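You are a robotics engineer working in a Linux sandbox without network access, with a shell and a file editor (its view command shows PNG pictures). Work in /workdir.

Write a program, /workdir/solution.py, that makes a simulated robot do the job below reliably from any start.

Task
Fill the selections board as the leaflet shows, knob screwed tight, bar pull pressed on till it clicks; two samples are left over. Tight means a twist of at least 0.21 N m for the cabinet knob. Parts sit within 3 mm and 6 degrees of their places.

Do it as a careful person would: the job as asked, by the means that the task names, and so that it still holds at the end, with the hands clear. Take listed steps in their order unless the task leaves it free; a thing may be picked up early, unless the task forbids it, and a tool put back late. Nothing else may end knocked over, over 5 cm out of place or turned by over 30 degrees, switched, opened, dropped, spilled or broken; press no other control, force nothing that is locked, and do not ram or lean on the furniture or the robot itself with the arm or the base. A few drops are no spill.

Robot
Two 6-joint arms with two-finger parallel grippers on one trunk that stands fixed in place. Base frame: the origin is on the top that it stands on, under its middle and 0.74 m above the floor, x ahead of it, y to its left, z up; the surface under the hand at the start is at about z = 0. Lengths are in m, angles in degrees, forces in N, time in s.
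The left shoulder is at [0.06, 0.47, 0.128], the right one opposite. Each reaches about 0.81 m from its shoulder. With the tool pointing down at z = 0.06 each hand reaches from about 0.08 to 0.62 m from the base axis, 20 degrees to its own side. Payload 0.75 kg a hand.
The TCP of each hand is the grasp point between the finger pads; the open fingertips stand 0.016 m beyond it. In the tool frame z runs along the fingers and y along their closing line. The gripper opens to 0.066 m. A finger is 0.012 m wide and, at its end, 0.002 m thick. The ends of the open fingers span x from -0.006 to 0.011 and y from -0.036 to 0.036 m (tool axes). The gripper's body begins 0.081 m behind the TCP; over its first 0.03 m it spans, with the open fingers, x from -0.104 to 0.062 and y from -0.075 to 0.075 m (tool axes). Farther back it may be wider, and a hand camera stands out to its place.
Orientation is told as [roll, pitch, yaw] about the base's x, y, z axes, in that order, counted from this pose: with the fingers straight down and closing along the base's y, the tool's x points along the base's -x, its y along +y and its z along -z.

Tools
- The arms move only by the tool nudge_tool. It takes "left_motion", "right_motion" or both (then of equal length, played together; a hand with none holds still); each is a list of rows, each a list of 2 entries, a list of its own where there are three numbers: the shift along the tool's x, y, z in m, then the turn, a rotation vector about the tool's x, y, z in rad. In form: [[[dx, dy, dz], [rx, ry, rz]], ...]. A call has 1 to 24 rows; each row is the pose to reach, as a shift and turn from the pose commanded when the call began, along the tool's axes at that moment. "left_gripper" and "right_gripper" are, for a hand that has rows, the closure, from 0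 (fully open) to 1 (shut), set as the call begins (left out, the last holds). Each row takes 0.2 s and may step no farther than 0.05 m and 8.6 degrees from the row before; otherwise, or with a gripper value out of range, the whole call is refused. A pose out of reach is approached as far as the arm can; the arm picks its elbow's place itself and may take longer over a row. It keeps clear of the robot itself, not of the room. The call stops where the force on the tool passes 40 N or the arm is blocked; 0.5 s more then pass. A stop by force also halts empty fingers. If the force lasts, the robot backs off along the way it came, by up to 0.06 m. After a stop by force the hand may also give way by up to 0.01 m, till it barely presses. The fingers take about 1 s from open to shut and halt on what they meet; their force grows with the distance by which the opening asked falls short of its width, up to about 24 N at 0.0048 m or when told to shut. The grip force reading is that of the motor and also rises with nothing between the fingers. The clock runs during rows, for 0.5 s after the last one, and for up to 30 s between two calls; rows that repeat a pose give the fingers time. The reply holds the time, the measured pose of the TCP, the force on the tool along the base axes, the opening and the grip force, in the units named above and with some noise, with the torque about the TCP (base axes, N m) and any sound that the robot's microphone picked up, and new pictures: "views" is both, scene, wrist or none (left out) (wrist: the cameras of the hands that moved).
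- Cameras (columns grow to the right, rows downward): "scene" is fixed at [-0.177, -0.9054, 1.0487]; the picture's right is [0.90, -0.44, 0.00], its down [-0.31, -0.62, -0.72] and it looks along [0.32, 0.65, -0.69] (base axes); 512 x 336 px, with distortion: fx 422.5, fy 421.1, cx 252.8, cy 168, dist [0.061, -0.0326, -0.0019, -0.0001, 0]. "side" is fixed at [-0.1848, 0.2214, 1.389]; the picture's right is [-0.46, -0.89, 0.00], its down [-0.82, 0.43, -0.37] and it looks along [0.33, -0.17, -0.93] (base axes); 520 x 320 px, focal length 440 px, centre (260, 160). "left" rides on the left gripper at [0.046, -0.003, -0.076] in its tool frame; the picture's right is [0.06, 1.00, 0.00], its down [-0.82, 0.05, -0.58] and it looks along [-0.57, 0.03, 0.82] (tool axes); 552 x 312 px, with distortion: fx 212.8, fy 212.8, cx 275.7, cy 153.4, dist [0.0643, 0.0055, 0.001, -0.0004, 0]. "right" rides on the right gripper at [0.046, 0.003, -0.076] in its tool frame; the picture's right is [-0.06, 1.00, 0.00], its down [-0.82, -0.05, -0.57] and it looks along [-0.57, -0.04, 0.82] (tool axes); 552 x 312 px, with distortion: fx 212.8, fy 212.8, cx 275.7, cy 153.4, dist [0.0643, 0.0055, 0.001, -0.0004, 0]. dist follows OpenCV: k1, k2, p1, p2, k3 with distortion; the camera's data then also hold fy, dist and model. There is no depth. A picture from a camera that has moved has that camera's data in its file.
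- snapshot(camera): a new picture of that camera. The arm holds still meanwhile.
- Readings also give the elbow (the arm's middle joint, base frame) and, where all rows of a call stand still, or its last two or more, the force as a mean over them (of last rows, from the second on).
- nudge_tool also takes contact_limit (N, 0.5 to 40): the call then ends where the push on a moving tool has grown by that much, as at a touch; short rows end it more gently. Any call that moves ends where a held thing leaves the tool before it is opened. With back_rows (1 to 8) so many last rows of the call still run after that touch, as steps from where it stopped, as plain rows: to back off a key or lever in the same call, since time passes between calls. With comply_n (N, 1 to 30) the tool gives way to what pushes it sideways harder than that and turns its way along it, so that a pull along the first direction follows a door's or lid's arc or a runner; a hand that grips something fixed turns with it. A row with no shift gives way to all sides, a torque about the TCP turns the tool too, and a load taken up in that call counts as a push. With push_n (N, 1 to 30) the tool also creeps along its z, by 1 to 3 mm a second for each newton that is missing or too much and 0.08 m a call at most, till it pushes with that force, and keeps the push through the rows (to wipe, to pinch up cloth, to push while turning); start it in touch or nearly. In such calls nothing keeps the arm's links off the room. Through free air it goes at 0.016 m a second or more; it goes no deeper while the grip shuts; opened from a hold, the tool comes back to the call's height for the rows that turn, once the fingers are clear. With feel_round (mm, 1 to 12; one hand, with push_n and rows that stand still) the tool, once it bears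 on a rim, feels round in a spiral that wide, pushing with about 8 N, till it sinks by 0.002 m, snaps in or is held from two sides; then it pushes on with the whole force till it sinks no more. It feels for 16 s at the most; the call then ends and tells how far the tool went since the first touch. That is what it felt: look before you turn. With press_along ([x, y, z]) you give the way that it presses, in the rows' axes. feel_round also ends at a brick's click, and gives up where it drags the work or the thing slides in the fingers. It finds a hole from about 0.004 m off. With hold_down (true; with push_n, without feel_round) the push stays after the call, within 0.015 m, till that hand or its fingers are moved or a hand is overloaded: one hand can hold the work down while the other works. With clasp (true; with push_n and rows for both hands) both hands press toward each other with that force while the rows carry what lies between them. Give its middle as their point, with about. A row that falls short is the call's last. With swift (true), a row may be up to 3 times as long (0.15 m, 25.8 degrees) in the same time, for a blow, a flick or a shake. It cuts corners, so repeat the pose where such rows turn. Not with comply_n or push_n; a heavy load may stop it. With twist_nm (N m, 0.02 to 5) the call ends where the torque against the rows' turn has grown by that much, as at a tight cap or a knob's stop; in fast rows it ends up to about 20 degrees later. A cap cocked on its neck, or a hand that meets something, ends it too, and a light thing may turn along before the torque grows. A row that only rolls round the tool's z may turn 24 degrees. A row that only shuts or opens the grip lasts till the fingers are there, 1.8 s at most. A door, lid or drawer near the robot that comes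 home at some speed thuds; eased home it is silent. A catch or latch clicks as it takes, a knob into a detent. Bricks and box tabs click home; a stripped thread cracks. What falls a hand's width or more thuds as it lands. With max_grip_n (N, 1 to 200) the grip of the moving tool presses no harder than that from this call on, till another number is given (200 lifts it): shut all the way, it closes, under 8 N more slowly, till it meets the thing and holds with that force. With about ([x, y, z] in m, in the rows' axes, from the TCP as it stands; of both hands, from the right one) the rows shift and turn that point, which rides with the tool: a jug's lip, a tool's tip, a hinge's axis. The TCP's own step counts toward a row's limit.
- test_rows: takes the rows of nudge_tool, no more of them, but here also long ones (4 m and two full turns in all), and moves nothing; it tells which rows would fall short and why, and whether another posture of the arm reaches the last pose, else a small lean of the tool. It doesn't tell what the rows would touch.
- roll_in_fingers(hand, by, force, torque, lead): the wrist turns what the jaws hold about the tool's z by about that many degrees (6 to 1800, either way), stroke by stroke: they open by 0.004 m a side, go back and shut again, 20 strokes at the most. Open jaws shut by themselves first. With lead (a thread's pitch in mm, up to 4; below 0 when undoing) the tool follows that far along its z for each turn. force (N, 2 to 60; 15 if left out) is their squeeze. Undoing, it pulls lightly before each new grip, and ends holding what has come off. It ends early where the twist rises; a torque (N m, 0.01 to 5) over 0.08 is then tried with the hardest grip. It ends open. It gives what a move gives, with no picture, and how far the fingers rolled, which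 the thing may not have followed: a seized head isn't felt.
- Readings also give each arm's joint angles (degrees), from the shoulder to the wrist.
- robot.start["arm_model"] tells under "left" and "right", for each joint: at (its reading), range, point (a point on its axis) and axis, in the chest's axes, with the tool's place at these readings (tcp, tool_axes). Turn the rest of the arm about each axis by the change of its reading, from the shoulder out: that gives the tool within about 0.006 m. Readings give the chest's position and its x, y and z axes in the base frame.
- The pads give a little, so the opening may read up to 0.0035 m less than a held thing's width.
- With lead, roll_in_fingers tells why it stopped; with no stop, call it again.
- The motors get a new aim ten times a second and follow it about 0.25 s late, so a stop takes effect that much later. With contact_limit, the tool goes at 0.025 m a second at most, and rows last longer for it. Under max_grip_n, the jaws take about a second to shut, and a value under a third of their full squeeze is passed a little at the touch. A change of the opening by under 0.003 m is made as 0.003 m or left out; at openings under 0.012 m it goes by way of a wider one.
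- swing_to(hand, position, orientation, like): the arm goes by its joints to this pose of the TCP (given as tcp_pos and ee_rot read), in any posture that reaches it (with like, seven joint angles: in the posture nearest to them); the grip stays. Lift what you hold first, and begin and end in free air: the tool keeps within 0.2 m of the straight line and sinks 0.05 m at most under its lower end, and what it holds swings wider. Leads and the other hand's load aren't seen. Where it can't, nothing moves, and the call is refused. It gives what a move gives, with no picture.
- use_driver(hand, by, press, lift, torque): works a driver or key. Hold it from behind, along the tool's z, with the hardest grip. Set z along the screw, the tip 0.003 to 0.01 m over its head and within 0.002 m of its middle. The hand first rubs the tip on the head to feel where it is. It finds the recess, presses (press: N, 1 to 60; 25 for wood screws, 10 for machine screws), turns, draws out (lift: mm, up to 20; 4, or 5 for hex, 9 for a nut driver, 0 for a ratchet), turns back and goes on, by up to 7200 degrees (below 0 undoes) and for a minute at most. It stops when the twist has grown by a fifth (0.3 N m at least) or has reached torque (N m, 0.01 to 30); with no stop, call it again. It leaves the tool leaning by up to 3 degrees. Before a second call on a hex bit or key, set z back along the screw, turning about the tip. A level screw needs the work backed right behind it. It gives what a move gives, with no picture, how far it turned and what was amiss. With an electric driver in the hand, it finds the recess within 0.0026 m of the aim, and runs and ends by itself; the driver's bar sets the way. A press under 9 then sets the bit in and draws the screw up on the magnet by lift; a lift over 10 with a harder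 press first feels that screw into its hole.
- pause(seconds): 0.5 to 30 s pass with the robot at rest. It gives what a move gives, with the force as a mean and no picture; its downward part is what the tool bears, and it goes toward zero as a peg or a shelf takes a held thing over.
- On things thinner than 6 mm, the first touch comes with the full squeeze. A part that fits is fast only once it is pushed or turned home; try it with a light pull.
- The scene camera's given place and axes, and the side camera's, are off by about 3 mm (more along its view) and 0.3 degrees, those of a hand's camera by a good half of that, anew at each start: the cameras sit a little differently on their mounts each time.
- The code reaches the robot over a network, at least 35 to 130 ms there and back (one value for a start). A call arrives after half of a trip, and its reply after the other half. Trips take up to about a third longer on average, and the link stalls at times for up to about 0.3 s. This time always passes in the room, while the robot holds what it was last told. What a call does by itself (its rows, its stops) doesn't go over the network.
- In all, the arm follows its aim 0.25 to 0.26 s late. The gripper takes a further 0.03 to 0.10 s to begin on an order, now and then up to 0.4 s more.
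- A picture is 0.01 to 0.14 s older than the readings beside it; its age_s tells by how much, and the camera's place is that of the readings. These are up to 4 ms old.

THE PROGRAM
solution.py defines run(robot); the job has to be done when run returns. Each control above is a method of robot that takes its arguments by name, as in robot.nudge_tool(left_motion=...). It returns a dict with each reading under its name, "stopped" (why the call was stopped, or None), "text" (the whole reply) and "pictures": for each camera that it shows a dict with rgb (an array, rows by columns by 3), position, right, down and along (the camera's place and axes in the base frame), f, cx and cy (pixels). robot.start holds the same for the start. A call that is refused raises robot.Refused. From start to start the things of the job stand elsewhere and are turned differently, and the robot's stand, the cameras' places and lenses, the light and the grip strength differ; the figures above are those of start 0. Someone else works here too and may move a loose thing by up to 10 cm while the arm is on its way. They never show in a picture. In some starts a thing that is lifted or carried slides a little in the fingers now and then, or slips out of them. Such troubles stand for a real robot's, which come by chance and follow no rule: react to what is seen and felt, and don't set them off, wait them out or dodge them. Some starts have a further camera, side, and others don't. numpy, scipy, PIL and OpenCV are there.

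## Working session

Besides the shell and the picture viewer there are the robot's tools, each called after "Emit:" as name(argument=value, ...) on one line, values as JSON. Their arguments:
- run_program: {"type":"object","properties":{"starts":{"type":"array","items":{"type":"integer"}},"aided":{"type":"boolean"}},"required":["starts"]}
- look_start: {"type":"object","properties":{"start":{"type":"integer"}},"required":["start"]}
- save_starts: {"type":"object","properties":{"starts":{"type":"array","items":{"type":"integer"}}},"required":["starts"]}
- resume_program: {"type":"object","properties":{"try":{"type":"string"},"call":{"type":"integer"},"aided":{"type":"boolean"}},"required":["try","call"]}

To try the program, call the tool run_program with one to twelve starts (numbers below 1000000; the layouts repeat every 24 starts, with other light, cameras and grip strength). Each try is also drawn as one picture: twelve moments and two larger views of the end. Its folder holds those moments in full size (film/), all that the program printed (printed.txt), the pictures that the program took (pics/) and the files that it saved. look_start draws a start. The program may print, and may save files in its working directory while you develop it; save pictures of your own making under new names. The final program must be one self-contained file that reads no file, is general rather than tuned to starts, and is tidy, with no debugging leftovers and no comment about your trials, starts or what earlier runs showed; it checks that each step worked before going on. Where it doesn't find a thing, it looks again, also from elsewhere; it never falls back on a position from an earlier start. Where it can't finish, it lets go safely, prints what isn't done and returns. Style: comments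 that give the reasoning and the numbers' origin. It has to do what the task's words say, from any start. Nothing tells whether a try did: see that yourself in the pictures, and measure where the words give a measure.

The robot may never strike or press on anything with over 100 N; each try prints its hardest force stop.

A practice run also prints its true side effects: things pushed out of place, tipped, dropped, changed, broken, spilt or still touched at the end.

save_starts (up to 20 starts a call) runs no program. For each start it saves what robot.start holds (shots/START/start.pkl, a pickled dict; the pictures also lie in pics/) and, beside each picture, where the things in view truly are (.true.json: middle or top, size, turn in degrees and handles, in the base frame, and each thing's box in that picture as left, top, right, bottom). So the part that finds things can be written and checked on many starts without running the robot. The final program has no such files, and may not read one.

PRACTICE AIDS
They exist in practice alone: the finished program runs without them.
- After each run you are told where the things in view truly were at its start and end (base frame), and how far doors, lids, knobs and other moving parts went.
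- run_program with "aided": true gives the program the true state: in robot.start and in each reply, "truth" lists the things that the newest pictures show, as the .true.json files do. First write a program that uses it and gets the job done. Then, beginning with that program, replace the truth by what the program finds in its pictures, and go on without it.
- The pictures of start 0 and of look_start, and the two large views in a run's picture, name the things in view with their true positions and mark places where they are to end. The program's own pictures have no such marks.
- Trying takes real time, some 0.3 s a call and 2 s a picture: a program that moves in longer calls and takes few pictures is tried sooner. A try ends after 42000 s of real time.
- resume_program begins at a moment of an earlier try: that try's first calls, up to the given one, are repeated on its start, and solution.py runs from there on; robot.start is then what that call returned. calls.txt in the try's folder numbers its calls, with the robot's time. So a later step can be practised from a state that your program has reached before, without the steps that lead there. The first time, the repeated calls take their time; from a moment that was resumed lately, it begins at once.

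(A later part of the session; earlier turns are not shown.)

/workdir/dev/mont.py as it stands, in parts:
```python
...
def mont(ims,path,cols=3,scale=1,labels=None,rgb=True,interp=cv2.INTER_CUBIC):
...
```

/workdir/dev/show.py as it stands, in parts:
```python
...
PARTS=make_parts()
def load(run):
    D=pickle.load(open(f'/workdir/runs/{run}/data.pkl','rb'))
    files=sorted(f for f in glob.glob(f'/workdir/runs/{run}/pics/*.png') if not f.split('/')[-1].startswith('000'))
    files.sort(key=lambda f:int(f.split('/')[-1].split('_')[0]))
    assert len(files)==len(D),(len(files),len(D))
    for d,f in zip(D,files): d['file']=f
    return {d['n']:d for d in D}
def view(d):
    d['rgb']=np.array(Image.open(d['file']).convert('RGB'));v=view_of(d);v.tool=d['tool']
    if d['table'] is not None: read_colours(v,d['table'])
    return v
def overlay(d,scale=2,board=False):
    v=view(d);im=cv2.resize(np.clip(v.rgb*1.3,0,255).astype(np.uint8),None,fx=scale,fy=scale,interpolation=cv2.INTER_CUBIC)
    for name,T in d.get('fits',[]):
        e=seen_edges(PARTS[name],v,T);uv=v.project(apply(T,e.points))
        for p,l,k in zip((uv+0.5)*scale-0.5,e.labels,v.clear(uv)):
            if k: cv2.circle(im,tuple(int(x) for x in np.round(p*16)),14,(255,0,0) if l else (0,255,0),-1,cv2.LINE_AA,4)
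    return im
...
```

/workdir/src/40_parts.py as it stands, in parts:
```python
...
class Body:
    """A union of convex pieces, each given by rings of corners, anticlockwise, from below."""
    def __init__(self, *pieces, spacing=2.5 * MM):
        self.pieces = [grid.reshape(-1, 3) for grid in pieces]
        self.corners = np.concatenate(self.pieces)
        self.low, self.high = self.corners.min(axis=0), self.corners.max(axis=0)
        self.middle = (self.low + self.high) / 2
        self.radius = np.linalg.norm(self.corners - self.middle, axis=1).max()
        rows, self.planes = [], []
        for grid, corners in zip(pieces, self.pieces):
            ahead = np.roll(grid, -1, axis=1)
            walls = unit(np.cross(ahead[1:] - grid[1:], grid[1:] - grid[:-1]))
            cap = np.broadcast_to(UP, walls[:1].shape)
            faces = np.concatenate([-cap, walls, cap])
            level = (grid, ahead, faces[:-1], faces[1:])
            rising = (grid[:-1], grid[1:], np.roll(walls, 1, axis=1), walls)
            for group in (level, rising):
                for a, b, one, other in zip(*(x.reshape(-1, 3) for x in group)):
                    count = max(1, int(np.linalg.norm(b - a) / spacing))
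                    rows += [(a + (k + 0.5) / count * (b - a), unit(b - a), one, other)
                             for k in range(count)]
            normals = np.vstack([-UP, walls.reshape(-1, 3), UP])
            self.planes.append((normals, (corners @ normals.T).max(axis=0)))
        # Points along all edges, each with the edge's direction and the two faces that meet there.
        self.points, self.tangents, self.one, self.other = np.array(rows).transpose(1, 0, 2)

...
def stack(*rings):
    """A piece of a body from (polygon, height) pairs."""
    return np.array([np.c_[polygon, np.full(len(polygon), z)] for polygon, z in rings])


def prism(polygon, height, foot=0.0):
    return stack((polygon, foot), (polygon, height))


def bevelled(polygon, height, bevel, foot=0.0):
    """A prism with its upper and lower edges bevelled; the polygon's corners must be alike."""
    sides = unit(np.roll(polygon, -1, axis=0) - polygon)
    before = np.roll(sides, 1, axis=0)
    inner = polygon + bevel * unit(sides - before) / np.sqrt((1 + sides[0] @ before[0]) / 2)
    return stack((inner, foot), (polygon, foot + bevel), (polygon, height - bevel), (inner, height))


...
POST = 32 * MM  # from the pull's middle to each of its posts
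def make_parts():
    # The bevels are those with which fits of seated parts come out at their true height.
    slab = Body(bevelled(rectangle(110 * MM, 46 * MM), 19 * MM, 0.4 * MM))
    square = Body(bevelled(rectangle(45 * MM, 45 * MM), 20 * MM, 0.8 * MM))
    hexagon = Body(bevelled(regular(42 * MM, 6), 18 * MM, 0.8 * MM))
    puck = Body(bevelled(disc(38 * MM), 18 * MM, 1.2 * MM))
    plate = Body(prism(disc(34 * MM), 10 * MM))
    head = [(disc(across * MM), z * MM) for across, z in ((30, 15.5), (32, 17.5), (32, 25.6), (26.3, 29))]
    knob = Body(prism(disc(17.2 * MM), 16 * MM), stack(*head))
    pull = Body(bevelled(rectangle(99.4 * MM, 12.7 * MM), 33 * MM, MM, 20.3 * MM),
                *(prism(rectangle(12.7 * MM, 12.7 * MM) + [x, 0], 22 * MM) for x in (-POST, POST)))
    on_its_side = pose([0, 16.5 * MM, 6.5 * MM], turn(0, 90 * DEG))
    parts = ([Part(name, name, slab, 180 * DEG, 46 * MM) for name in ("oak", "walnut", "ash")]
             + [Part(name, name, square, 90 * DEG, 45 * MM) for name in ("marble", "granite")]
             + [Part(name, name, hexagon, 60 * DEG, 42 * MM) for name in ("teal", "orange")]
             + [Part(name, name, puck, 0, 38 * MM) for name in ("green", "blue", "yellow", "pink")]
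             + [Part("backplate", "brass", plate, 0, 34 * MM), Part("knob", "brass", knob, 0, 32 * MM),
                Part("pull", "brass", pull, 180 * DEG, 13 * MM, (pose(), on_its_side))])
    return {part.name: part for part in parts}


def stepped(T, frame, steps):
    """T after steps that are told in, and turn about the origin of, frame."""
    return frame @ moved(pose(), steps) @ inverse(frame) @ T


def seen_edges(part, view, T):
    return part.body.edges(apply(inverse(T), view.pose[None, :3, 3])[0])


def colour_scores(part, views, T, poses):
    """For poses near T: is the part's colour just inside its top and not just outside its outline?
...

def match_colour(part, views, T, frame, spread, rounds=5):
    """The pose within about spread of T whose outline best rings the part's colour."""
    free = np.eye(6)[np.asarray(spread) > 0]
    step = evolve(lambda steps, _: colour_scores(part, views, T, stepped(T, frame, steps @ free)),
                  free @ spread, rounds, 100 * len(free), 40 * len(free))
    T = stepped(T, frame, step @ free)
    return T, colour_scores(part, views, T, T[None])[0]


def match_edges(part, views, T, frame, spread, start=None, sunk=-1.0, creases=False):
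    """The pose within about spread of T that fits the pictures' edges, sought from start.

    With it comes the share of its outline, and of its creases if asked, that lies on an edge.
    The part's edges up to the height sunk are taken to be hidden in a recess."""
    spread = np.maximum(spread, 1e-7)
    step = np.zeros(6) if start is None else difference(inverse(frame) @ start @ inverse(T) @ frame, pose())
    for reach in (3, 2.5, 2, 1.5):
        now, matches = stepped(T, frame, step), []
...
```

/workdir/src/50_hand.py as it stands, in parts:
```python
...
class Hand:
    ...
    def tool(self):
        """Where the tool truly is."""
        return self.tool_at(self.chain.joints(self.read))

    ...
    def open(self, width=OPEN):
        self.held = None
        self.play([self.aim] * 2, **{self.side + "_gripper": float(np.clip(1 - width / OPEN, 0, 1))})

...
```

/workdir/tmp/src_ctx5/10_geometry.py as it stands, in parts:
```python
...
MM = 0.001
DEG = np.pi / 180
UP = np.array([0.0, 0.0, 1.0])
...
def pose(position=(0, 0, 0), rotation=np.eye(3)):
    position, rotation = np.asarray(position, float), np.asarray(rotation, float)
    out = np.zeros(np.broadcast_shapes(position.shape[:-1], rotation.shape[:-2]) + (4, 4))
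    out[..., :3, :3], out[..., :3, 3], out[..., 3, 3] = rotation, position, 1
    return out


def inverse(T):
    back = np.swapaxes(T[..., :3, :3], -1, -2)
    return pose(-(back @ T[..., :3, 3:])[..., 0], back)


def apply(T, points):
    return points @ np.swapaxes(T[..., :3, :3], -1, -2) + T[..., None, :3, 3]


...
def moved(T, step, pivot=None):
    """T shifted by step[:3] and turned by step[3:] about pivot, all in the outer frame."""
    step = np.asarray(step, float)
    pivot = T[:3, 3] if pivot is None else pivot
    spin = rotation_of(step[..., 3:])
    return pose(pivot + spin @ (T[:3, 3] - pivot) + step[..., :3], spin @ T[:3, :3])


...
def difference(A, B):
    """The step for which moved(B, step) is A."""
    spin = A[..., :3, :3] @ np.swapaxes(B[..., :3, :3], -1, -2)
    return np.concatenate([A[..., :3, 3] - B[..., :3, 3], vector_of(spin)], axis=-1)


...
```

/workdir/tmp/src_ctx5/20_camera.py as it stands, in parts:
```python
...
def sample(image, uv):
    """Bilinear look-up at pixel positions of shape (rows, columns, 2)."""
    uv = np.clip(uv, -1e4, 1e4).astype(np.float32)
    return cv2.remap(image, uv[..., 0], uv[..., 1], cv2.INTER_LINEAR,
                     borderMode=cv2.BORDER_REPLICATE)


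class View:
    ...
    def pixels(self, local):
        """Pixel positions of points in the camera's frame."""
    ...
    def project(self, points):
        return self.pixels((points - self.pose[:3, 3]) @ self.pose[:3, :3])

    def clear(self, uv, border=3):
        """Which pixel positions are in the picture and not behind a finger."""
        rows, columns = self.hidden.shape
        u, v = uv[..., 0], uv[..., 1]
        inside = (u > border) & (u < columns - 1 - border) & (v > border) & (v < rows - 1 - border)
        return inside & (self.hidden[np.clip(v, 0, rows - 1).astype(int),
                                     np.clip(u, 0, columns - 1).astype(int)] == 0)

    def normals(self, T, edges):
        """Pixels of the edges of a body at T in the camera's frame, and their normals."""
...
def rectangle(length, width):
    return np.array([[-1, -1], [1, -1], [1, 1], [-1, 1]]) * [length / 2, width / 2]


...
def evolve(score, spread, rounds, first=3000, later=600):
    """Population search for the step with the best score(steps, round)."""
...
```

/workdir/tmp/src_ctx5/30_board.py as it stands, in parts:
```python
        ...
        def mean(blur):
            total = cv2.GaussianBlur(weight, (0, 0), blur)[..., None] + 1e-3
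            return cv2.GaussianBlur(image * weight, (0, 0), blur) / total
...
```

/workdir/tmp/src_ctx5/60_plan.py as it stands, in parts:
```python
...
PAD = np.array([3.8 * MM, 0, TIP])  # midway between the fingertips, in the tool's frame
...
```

View /workdir/tmp/a.png

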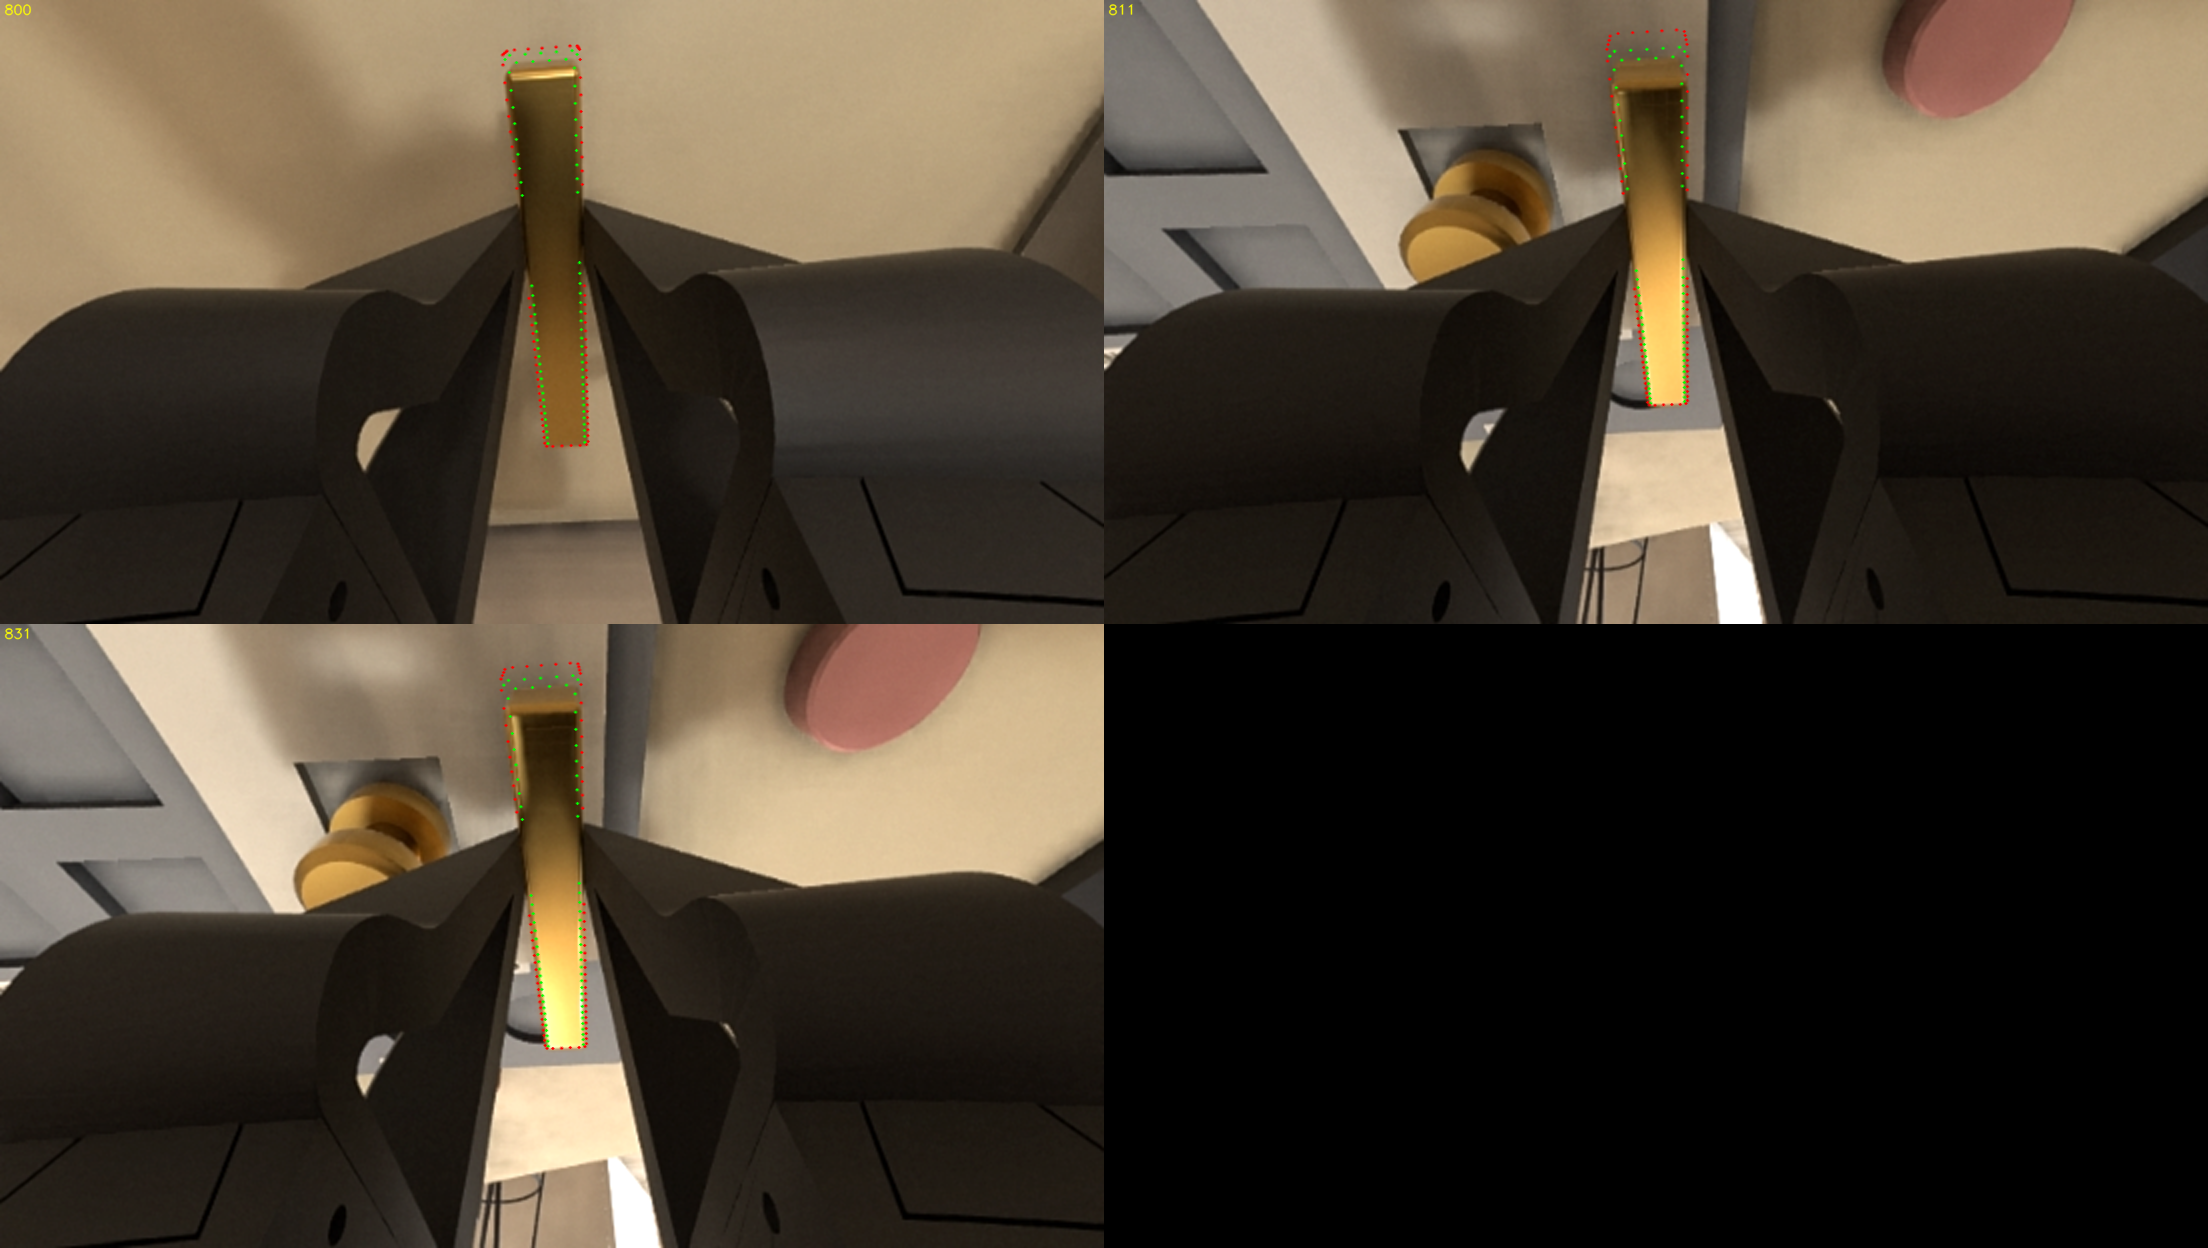

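```bash
cd /workdir && cat > tmp/h3.py <<'EOF'
exec(open('/workdir/dev/show.py').read().split("if __name__")[0])
import itertools
def mmd(d): return np.r_[d[:3]*1000,d[3:]/DEG].round(1)
D=load(sys.argv[1]);ims=[]
for n in map(int,sys.argv[2:]):
    d=D[n];v=view(d);part=PARTS[d['held']];first=d['first_grip']
    expected=v.tool@first;pads=v.tool@pose(PAD-4*MM*UP)
    spread=np.array([2*MM,0.5*MM,2*MM,0.5*DEG,3*DEG,0.7*DEG])*[3,1,3,1,3,1]
    res=[]
    for x,z,p in itertools.product((-6,-3,0,3),(-3,0,3,6,9),(-12,-8,-4,0,4,8)):
        s=stepped(expected,pads,np.array([x*MM,0,z*MM,0,p*DEG,0]))
        f,sh=match_edges(part,[v],expected,pads,spread,s)
        res.append((sh,f))
    res.sort(key=lambda r:-r[0])
    for sh,f in res[:4]: print(n,round(sh,2),mmd(difference(inverse(pads)@f@inverse(expected)@pads,pose())),colour_scores(part,[v],f,f[None]).round(2))
    d['fits']=[(part.name,res[0][1])];ims.append(overlay(d,3)[:750,600:1050])
mont(ims,'/workdir/tmp/a.png',4)
EOF
time python3 tmp/h3.py 022_start12 800 804 811 831
```

```text
800 0.92 [-5.2 -0.2  0.2 -0.1  2.2  0. ] [0.81]
800 0.91 [-3.8 -0.2  0.5 -0.   0.8  0. ] [0.88]
800 0.91 [-3.7 -0.2  0.2 -0.   1.  -0. ] [0.89]
800 0.91 [-5.2 -0.2  0.1 -0.1  2.2  0. ] [0.81]
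804 0.88 [-2.6 -0.2  3.3 -0.   8.5  0.2] [0.83]
804 0.87 [-5.8 -0.2  3.5 -0.1  7.7  0.2] [0.76]
804 0.87 [-2.7 -0.2  3.4 -0.   8.2  0.2] [0.83]
804 0.86 [-5.8 -0.2  3.3 -0.1  7.7  0.2] [0.76]
811 0.66 [-6.8 -0.2  5.8 -0.  12.9  0.6] [0.84]
811 0.65 [-2.2 -0.1  6.5 -0.  11.2  0.6] [0.88]
811 0.64 [-6.7 -0.2  5.5 -0.  13.1  0.6] [0.84]
811 0.61 [-6.6 -0.2  5.2  0.  13.3  0.6] [0.84]
831 0.86 [-6.3  0.1  9.2  0.   2.5  0.4] [0.7]
831 0.85 [-6.1 -0.   7.9 -0.   5.9  0.4] [0.73]
831 0.82 [-3.3 -0.1  7.6 -0.   7.3  0.3] [0.8]
831 0.82 [-6.4  0.1  9.6  0.   2.1  0.5] [0.7]
real	0m6.471s
user	0m6.581s
sys	0m0.084s
```

View /workdir/tmp/a.png

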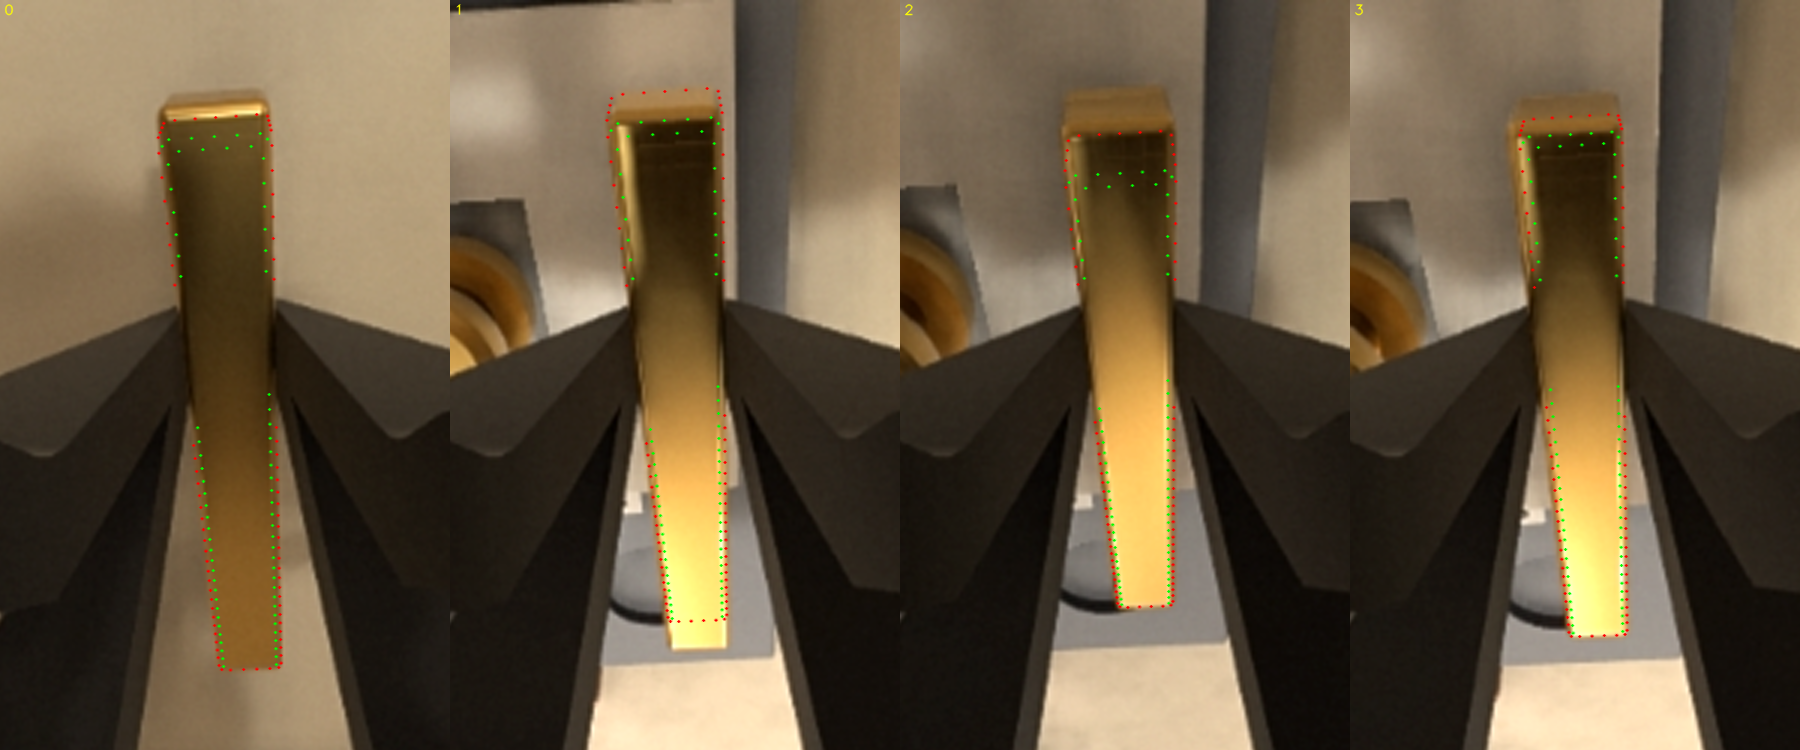

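```bash
cd /workdir && python3 - <<'EOF'
p='src/40_parts.py';s=open(p).read()
s=s.replace("count = max(1, int(np.linalg.norm(b - a) / spacing))","count = max(1, int(np.linalg.norm((b - a) / spacing)))")
s=s.replace('''                *(prism(rectangle(12.7 * MM, 12.7 * MM) + [x, 0], 22 * MM) for x in (-POST, POST)))''','''                *(prism(rectangle(12.7 * MM, 12.7 * MM) + [x, 0], 22 * MM) for x in (-POST, POST)),
                spacing=np.array([2.5, 0.7, 2.5]) * MM)  # its short ends have to count in a fit, too''')
a=s.index("def match_colour");b=s.index("def match_edges")
s=s[:a]+'''def edge_scores(part, views, T, poses):
    """For poses near T, from 0 to 1: how much do the pictures change across the part's edges?"""
    sums, counts = np.zeros((2, len(poses)))
    for view in views:
        edges = seen_edges(part, view, T)
        _, normal = view.normals(inverse(view.pose) @ T, edges)
        uv = view.pixels(apply(inverse(view.pose) @ poses, edges.points))
        rise = np.linalg.norm(sample(view.opponents, uv + 0.6 * normal)
                              - sample(view.opponents, uv - 0.6 * normal), axis=-1)
        sums += (view.clear(uv) * rise / (rise + 0.08)).sum(axis=1)
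        counts += view.clear(uv).sum(axis=1)
    return sums / np.maximum(counts, 25)


def match_colour(part, views, T, frame, spread, rounds=5):
    """The pose within about spread of T whose outline best rings the part's colour."""
    free = np.eye(6)[np.asarray(spread) > 0]
    step = evolve(lambda steps, _: colour_scores(part, views, T, stepped(T, frame, steps @ free)),
                  free @ spread, rounds, 100 * len(free), 40 * len(free))
    T = stepped(T, frame, step @ free)
    return T, colour_scores(part, views, T, T[None])[0]


'''+s[b:]
open(p,'w').write(s)
EOF
cat > tmp/h4.py <<'EOF'
exec(open('/workdir/dev/show.py').read().split("if __name__")[0])
def mmd(d): return np.r_[d[:3]*1000,d[3:]/DEG].round(1)
CW=float(__import__('os').environ.get('CW',0.3))
def both(part,views,T,poses): return edge_scores(part,views,T,poses)+CW*colour_scores(part,views,T,poses)
def held(part,v,first,last):
    expected=v.tool@first;pads=v.tool@pose(PAD-4*MM*UP);T=v.tool@last
    spread=np.array([2*MM,0.5*MM,2*MM,0.5*DEG,3*DEG,0.7*DEG])
    T,_=match_edges(part,[v],expected,pads,spread,T)
    free=np.eye(6)[[0,2,4]]
    step=evolve(lambda steps,_:both(part,[v],T,stepped(T,pads,steps@free)),np.array([2.5*MM,3*MM,4*DEG]),5,1500,300)
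    g=stepped(T,pads,step@free)
    f,sh=match_edges(part,[v],expected,pads,spread,g)
    return f,sh,[both(part,[v],x,x[None])[0] for x in (T,g,f)],[mmd(difference(inverse(v.tool)@x,first))[[0,2,4]] for x in (T,g,f)]
ims=[]
for run in sys.argv[1].split(','):
    D=load(run);name=None;out=[]
    def flush():
        if out: g=np.array(out);print(run,name,len(g),'mean',g.mean(0),'sd',g.std(0))
        out.clear()
    for n,d in D.items():
        if d['held']!=name: flush();first=last=d['first_grip']
        name=d['held']
        if name is None or (name not in sys.argv and 'all' not in sys.argv): continue
        v=view(d);part=PARTS[name];f,sh,sc,xs=held(part,v,first,last);last=inverse(v.tool)@f;out.append(xs[2])
        if '-v' in sys.argv: print('  ',n,*xs,round(sh,2),np.array(sc))
        if str(n) in sys.argv: d['fits']=[(name,f)];ims.append(overlay(d,3)[:750,600:1050])
    flush()
if ims: mont(ims,'/workdir/tmp/a.png',4)
EOF
time python3 tmp/h4.py 022_start12 pull -v 800 804 811 831;python3 tmp/h4.py 021_start17,021_start7 pull -v
```

```text
   800 [-1.  -0.2 -1.1] [-2.3  0.1  0.6] [-2.1 -0.2  0.9] 0.88 [0.75 0.88 0.88]
   804 [-1.2  0.1  2.6] [-1.   3.   3.5] [-0.8  2.5  3.6] 0.66 [0.9  0.97 0.97]
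   807 [-1.   2.9  3.2] [-1.7  3.7  2.3] [-1.   2.9  3.2] 0.63 [0.95 0.95 0.95]
   809 [0.9 2.8 6.4] [0.9 6.1 6.9] [1.1 5.9 7.1] 0.55 [0.85 0.95 0.95]
   811 [ 2.5  7.4 10.1] [ 2.6  7.4 10.2] [ 2.5  7.4 10.1] 0.57 [0.97 0.97 0.97]
   813 [ 2.5  7.3 10.1] [ 2.8  7.1 10.5] [ 2.5  7.3 10.1] 0.62 [0.97 0.98 0.97]
   817 [1.2 5.3 8.2] [1.1 5.6 8.1] [1.2 5.3 8.2] 0.71 [0.95 0.95 0.95]
   819 [1.3 5.1 8.2] [1.  5.7 8. ] [1.3 5.  8.3] 0.67 [0.95 0.95 0.95]
   821 [1.2 5.2 8.2] [0.9 5.8 7.8] [1.2 5.2 8.2] 0.66 [0.96 0.96 0.96]
   823 [1.2 5.1 8.2] [0.8 5.6 7.8] [1.2 5.1 8.1] 0.61 [0.95 0.95 0.95]
   827 [0.1 3.6 6.4] [-0.4  4.4  5.9] [0.1 3.6 6.3] 0.72 [0.95 0.96 0.95]
   829 [0.  3.6 6.3] [-0.3  4.3  6. ] [0.  3.6 6.3] 0.71 [0.94 0.94 0.94]
   831 [0.1 3.5 6.4] [-0.   3.8  6.3] [0.1 3.5 6.4] 0.65 [0.96 0.96 0.96]
   833 [0.  3.6 6.3] [-0.3  4.2  6. ] [0.  3.6 6.3] 0.64 [0.96 0.96 0.96]
022_start12 pull 14 mean [0.52 4.34 6.65] sd [1.25 1.92 2.51]
   637 [-1.  -2.5 -1.2] [-0.7 -2.9 -0.7] [-1.  -2.5 -1.2] 0.93 [0.91 0.92 0.91]
   640 [ 0.1 -4.2  0.9] [ 0.2 -4.1  1.1] [ 0.1 -4.2  0.9] 0.89 [0.95 0.95 0.95]
   643 [ 0.3 -4.4  1.1] [-1.1 -3.2  0.9] [-1.9 -2.4  0. ] 0.97 [0.93 0.94 0.92]
   645 [-1.8 -2.5  0.2] [ 0.1 -3.9  1. ] [ 0.2 -4.3  1. ] 0.84 [0.92 0.93 0.92]
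   647 [ 0.3 -4.3  1.1] [-1.1 -3.1  0.9] [-1.9 -2.4  0.1] 0.96 [0.92 0.93 0.92]
   649 [-1.8 -2.4  0.1] [-1.4 -2.2 -0.8] [-0.4 -3.5  0.4] 0.88 [0.93 0.94 0.94]
   653 [-0.1 -3.7  0.4] [-0.7 -3.6  1.2] [-1.9 -2.3 -0.2] 0.97 [0.92 0.93 0.92]
   655 [-1.9 -2.3 -0.2] [-1.6 -2.1 -1.3] [-2.1 -1.4 -2. ] 0.85 [0.93 0.94 0.94]
   657 [-2.3 -1.2 -2.3] [-1.6 -2.  -1.3] [-2.2 -1.2 -2.2] 0.91 [0.94 0.94 0.94]
   661 [-2.4 -1.4 -2.7] [-1.8 -2.  -1.8] [-2.3 -1.5 -2.5] 0.91 [0.94 0.94 0.94]
   663 [-2.5 -1.4 -2.7] [-1.7 -2.1 -1.6] [-2.4 -1.4 -2.6] 0.97 [0.94 0.95 0.94]
   665 [-2.3 -1.6 -2.5] [-1.6 -2.3 -1.4] [-2.4 -1.5 -2.5] 0.96 [0.94 0.95 0.94]
   667 [-2.2 -1.6 -2.4] [-1.7 -2.2 -1.5] [-2.2 -1.7 -2.3] 0.89 [0.95 0.95 0.95]
   671 [-0.8 -3.3 -0.8] [ 1.8 -0.6  5.1] [ 1.7 -0.7  4.9] 0.93 [0.79 0.96 0.96]
   673 [ 1.6 -0.9  4.8] [ 2.2 -1.6  5.6] [ 1.7 -1.   4.9] 0.93 [0.93 0.93 0.93]
   675 [ 1.7 -1.   4.9] [ 2.  -1.3  5.3] [ 1.7 -1.   4.9] 0.9 [0.92 0.93 0.92]
021_start17 pull 16 mean [-0.96 -2.06  0.1 ] sd [1.52 1.08 2.61]
   809 [ 0.7 -3.4  0.6] [ 1.  -3.8  1.1] [ 0.8 -3.6  0.8] 0.9 [0.93 0.93 0.93]
   812 [ 0.9 -3.8  0.9] [ 1.  -3.8  1. ] [ 0.9 -3.8  0.9] 0.92 [0.96 0.96 0.96]
   815 [ 1.2 -4.2  1.3] [ 1.5 -4.4  1.6] [ 1.2 -4.1  1.2] 0.91 [0.92 0.93 0.92]
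   817 [ 0.8 -3.5  0.6] [ 1.1 -3.9  1.2] [ 0.8 -3.5  0.6] 0.88 [0.93 0.93 0.93]
   819 [ 1.  -3.8  0.9] [ 1.1 -3.8  1.2] [ 1.  -3.8  0.9] 0.88 [0.91 0.91 0.91]
   821 [ 0.8 -3.6  0.8] [ 1.2 -4.   1.2] [ 0.8 -3.6  0.8] 0.91 [0.9  0.91 0.9 ]
021_start7 pull 6 mean [ 0.92 -3.73  0.87] sd [0.15 0.2  0.18]
real	0m5.057s
user	0m5.142s
sys	0m0.154s
```

View /workdir/tmp/a.png

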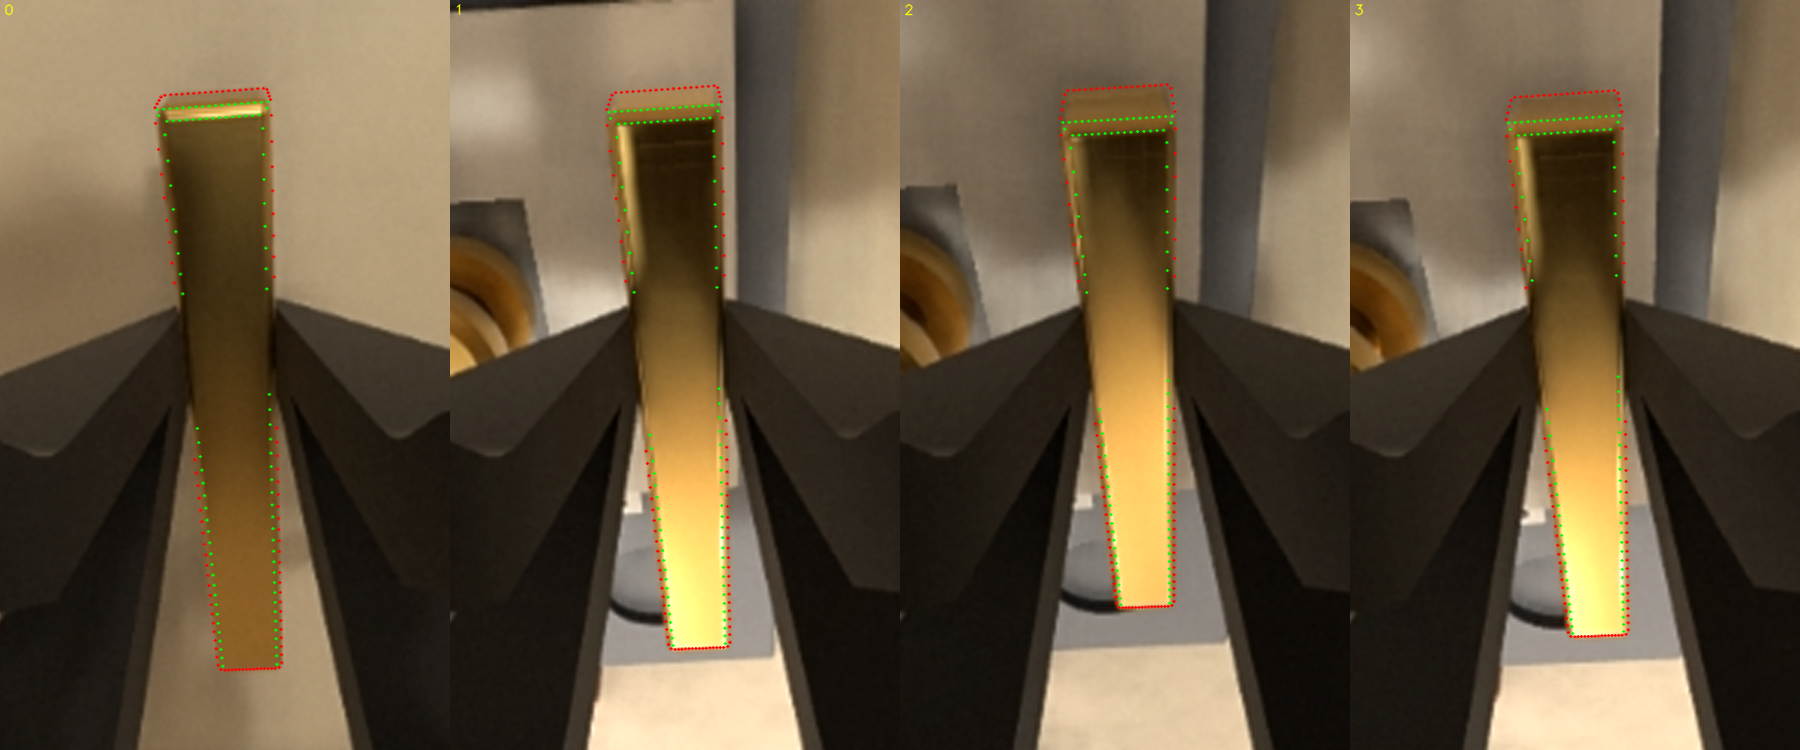

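```bash
cd /workdir && cat > tmp/h5.py <<'EOF'
exec(open('/workdir/tmp/h4.py').read().split("ims=[]")[0])
ims=[]
for run,n,hyp in [('021_start17',645,[(0.2,-4.3,1.0),(-1.9,-2.4,0.1)]),('021_start17',665,[(-2.4,-1.5,-2.5)]),('021_start7',817,[(0.8,-3.5,.6)]),('021_start1',761,[(0.2,-2,.2)]),('022_start12',831,[(0.1,3.5,6.4)])]:
    D=load(run);d=D[n];v=view(d);part=PARTS['pull'];first=[x for x in D.values() if x['held']=='pull'][-1]['first_grip']
    first=[x for k,x in D.items() if x['held']=='pull' and k>n-40][0]['first_grip']
    for x,z,p in hyp:
        T=v.tool@moved(first,np.array([x*MM,0,z*MM,0,p*DEG,0]));expected=v.tool@first;pads=v.tool@pose(PAD-4*MM*UP)
        T,_=match_edges(part,[v],expected,pads,np.array([2*MM,0.5*MM,2*MM,0.5*DEG,3*DEG,0.7*DEG]),T)
        e=seen_edges(part,v,T);uv=v.project(apply(T,e.points));c=uv[uv[:,1]<uv[:,1].min()+12].mean(0).astype(int)
        x0,y0=c[0]-28,max(c[1]-14,0);im=cv2.resize(np.clip(v.rgb[y0:y0+44,x0:x0+56]*1.3,0,255).astype(np.uint8),None,fx=9,fy=9,interpolation=cv2.INTER_CUBIC)
        for q,l in zip((uv-[x0,y0]+0.5)*9-0.5,e.labels): cv2.circle(im,tuple(int(a) for a in np.round(q*16)),20,(255,0,0) if l else (0,255,0),-1,cv2.LINE_AA,4)
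        ims.append(im);print(run,n,d['width'],mmd(difference(inverse(v.tool)@T,first)))
mont(ims,'/workdir/tmp/a.png',3)
EOF
python3 tmp/h5.py
```

```text
021_start17 645 0.0122 [ 0.1 -0.  -4.2 -0.   0.9 -0.3]
021_start17 645 0.0122 [-1.8  0.  -2.5 -0.   0.2 -0.2]
021_start17 665 0.0122 [-2.3 -0.1 -1.5  0.1 -2.5 -0.1]
021_start7 817 0.0122 [ 0.8  0.  -3.5 -0.   0.6 -0.2]
021_start1 761 0.0122 [ 0.  -0.2 -1.9 -0.  -0.1 -0. ]
022_start12 831 0.0122 [ 0.1 -0.2  3.6  0.   6.3  0.1]
```

View /workdir/tmp/a.png

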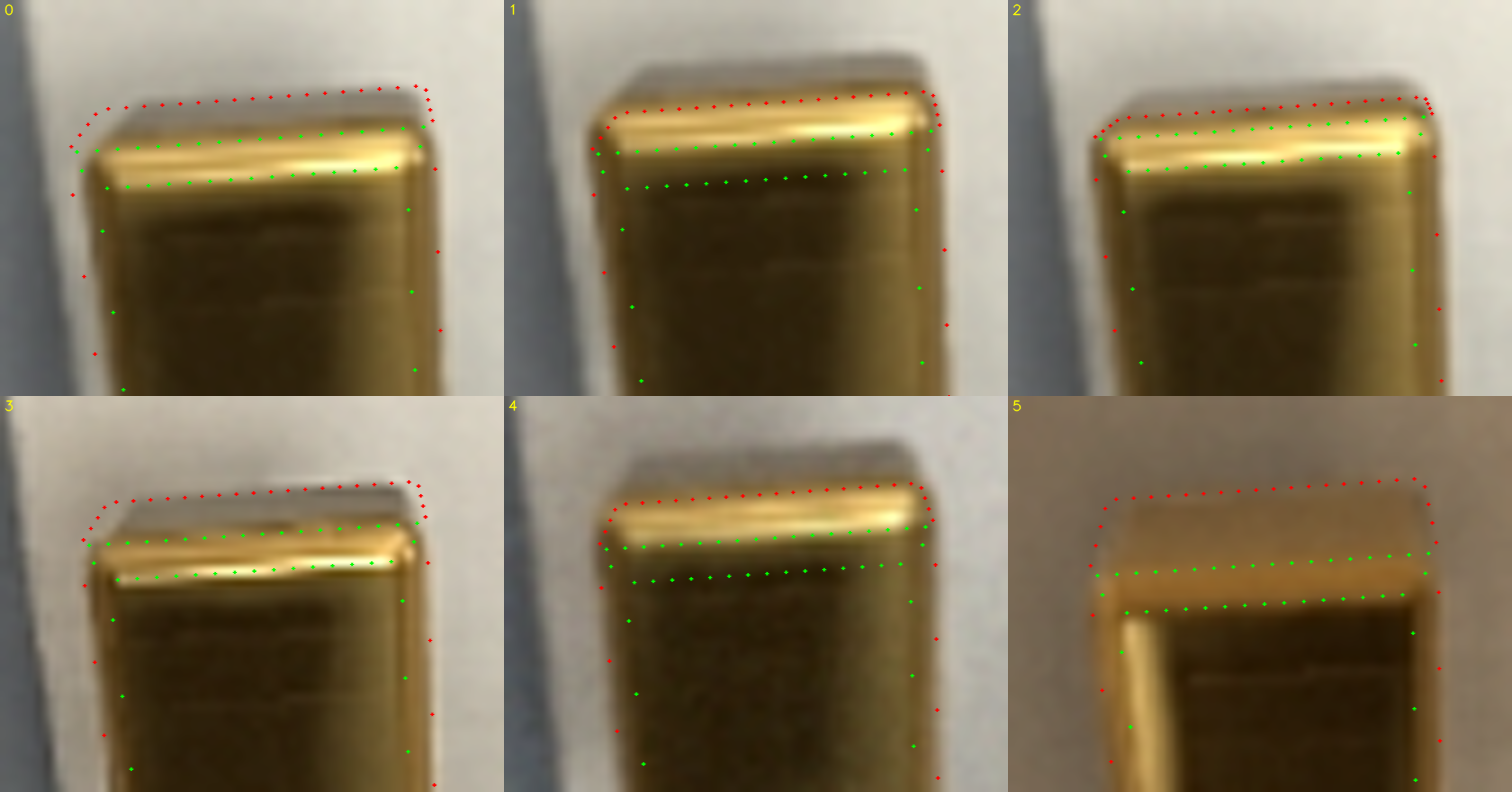

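```bash
cd /workdir && cat > tmp/h6.py <<'EOF'
exec(open('/workdir/tmp/h4.py').read().split("ims=[]")[0])
from scipy.optimize import minimize
def body(L,W,H,b): return Body(bevelled(rectangle(L*MM,W*MM),33*MM,b*MM,(33-H)*MM),*(prism(rectangle(W*MM,W*MM)+[x,0],22*MM) for x in(-POST,POST)),spacing=np.array([2.5,0.7,2.5])*MM)
S=[]
for run,n,h in [('021_start17',645,(0.2,-4.3,1.0)),('021_start17',637,(0.2,-4.3,1.0)),('021_start17',673,(1.7,-1,4.9)),('021_start7',817,(0.8,-3.5,.6)),('021_start7',809,(0.8,-3.5,.6)),('021_start1',761,(2.2,-3.8,1.0)),('021_start1',753,(2.2,-3.8,1.0)),('022_start12',831,(0.1,3.5,6.4)),('022_start12',800,(-2.1,-.2,.9))]:
    D=load(run);d=D[n];v=view(d);first=[x for k,x in D.items() if x['held']=='pull' and k>n-40][0]['first_grip']
    S.append((v,first,v.tool@moved(first,np.array([h[0]*MM,0,h[1]*MM,0,h[2]*DEG,0]))))
part=PARTS['pull']
def fit(v,T,free=np.eye(6)):
    pads=v.tool@pose(PAD-4*MM*UP)
    f=lambda steps,_: edge_scores(part,[v],T,stepped(T,pads,steps))
    st=evolve(f,np.array([.3*MM,.15*MM,.8*MM,.1*DEG,.5*DEG,.1*DEG]),7,300,200);T2=stepped(T,pads,st)
    return T2,edge_scores(part,[v],T2,T2[None])[0]
def ev(p,show=False):
    part.body=body(*p);r=[fit(v,T) for v,_,T in S]
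    if show:
        for (v,first,_),(T,s) in zip(S,r): print('   ',mmd(difference(inverse(v.tool)@T,first))[[0,2,4]],round(s,3))
    return np.mean([s for _,s in r])
base=[100,12.4,12.4,1.1]
for k,vals in((1,(11.9,12.15,12.4,12.7,13)),(2,(10,11,12,13,14)),(3,(0.8,0.95,1.1,1.25,1.4)),(1,(12.0,12.2,12.4,12.6))):
    sc=[]
    for x in vals: p=list(base);p[k]=x;sc.append(ev(p))
    print(k,vals,np.round(sc,4).tolist());base[k]=vals[int(np.argmax(sc))]
print(base);ev(base,True)
EOF
time python3 tmp/h6.py
```

```text
1 (11.9, 12.15, 12.4, 12.7, 13) [0.5823, 0.6034, 0.6199, 0.6325, 0.6375]
2 (10, 11, 12, 13, 14) [0.6311, 0.6364, 0.6404, 0.6382, 0.6381]
3 (0.8, 0.95, 1.1, 1.25, 1.4) [0.659, 0.6473, 0.6404, 0.625, 0.6047]
1 (12.0, 12.2, 12.4, 12.6) [0.6288, 0.6431, 0.6524, 0.6565]
[100, 12.6, 12, 0.8]
    [ 0.1 -4.2  1.5] 0.663
    [ 0.1 -4.1  0.9] 0.621
    [ 1.7 -1.1  5.4] 0.667
    [ 0.7 -3.4  0.8] 0.657
    [ 0.7 -3.4  1.2] 0.655
    [ 2.2 -3.8  1.4] 0.659
    [ 2.2 -3.9  1.3] 0.653
    [0.1 3.6 6.7] 0.715
    [-2.4  0.1  1.1] 0.619
real	0m13.094s
user	0m13.132s
sys	0m0.128s
```

```bash
cd /workdir && cat > tmp/h7.py <<'EOF'
exec(open('/workdir/tmp/h6.py').read().split("def fit(")[0])
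import matplotlib
EOF
cat > tmp/h7.py <<'EOF'
exec(open('/workdir/tmp/h6.py').read().split("def fit(")[0])
part.body=body(100,12.7,12.7,1.0)
rows=[]
for v,first,T in S:
    pads=v.tool@pose(PAD-4*MM*UP)
    T,_=match_edges(part,[v],T,pads,np.array([2*MM,0.5*MM,2*MM,0.5*DEG,3*DEG,0.7*DEG]))
    # unrolled top view of the plane through the bevel's lower crease
    g=np.stack(np.meshgrid(np.arange(-55,57,.125),np.arange(-9,9,.125),[32.0]),-1)[:,:,0]*MM
    uv=v.project(apply(T,g.reshape(-1,3))).reshape(g.shape[0],-1,2)
    im=np.clip(sample(v.rgb,uv)*1.3,0,255).astype(np.uint8)
    for y in(-6.35,6.35): im[int(round((y+9)*8)),::6]=(255,0,0)
    for x in(-50,50): im[::4,int(round((x+55)*8))]=(255,0,0)
    rows.append(im);print(mmd(difference(inverse(v.tool)@T,first)))
mont(rows,'/workdir/tmp/a.png',2)
EOF
python3 tmp/h7.py
```

```text
[ 0.1  0.  -4.2 -0.1  1.4 -0.3]
[-1.  -0.  -2.5 -0.  -0.7 -0.3]
[ 1.6  0.1 -0.8 -0.   5.2 -0.1]
[ 0.8  0.  -3.5 -0.   1.1 -0.1]
[ 0.8  0.  -3.5 -0.   1.2 -0.3]
[ 2.1 -0.2 -3.7 -0.1  1.2 -0.1]
[ 2.1  0.  -3.7 -0.1  1.3  0.1]
[-0.2 -0.3  4.   0.   6.4  0.1]
[-2.3 -0.2  0.  -0.1  1.  -0. ]
```

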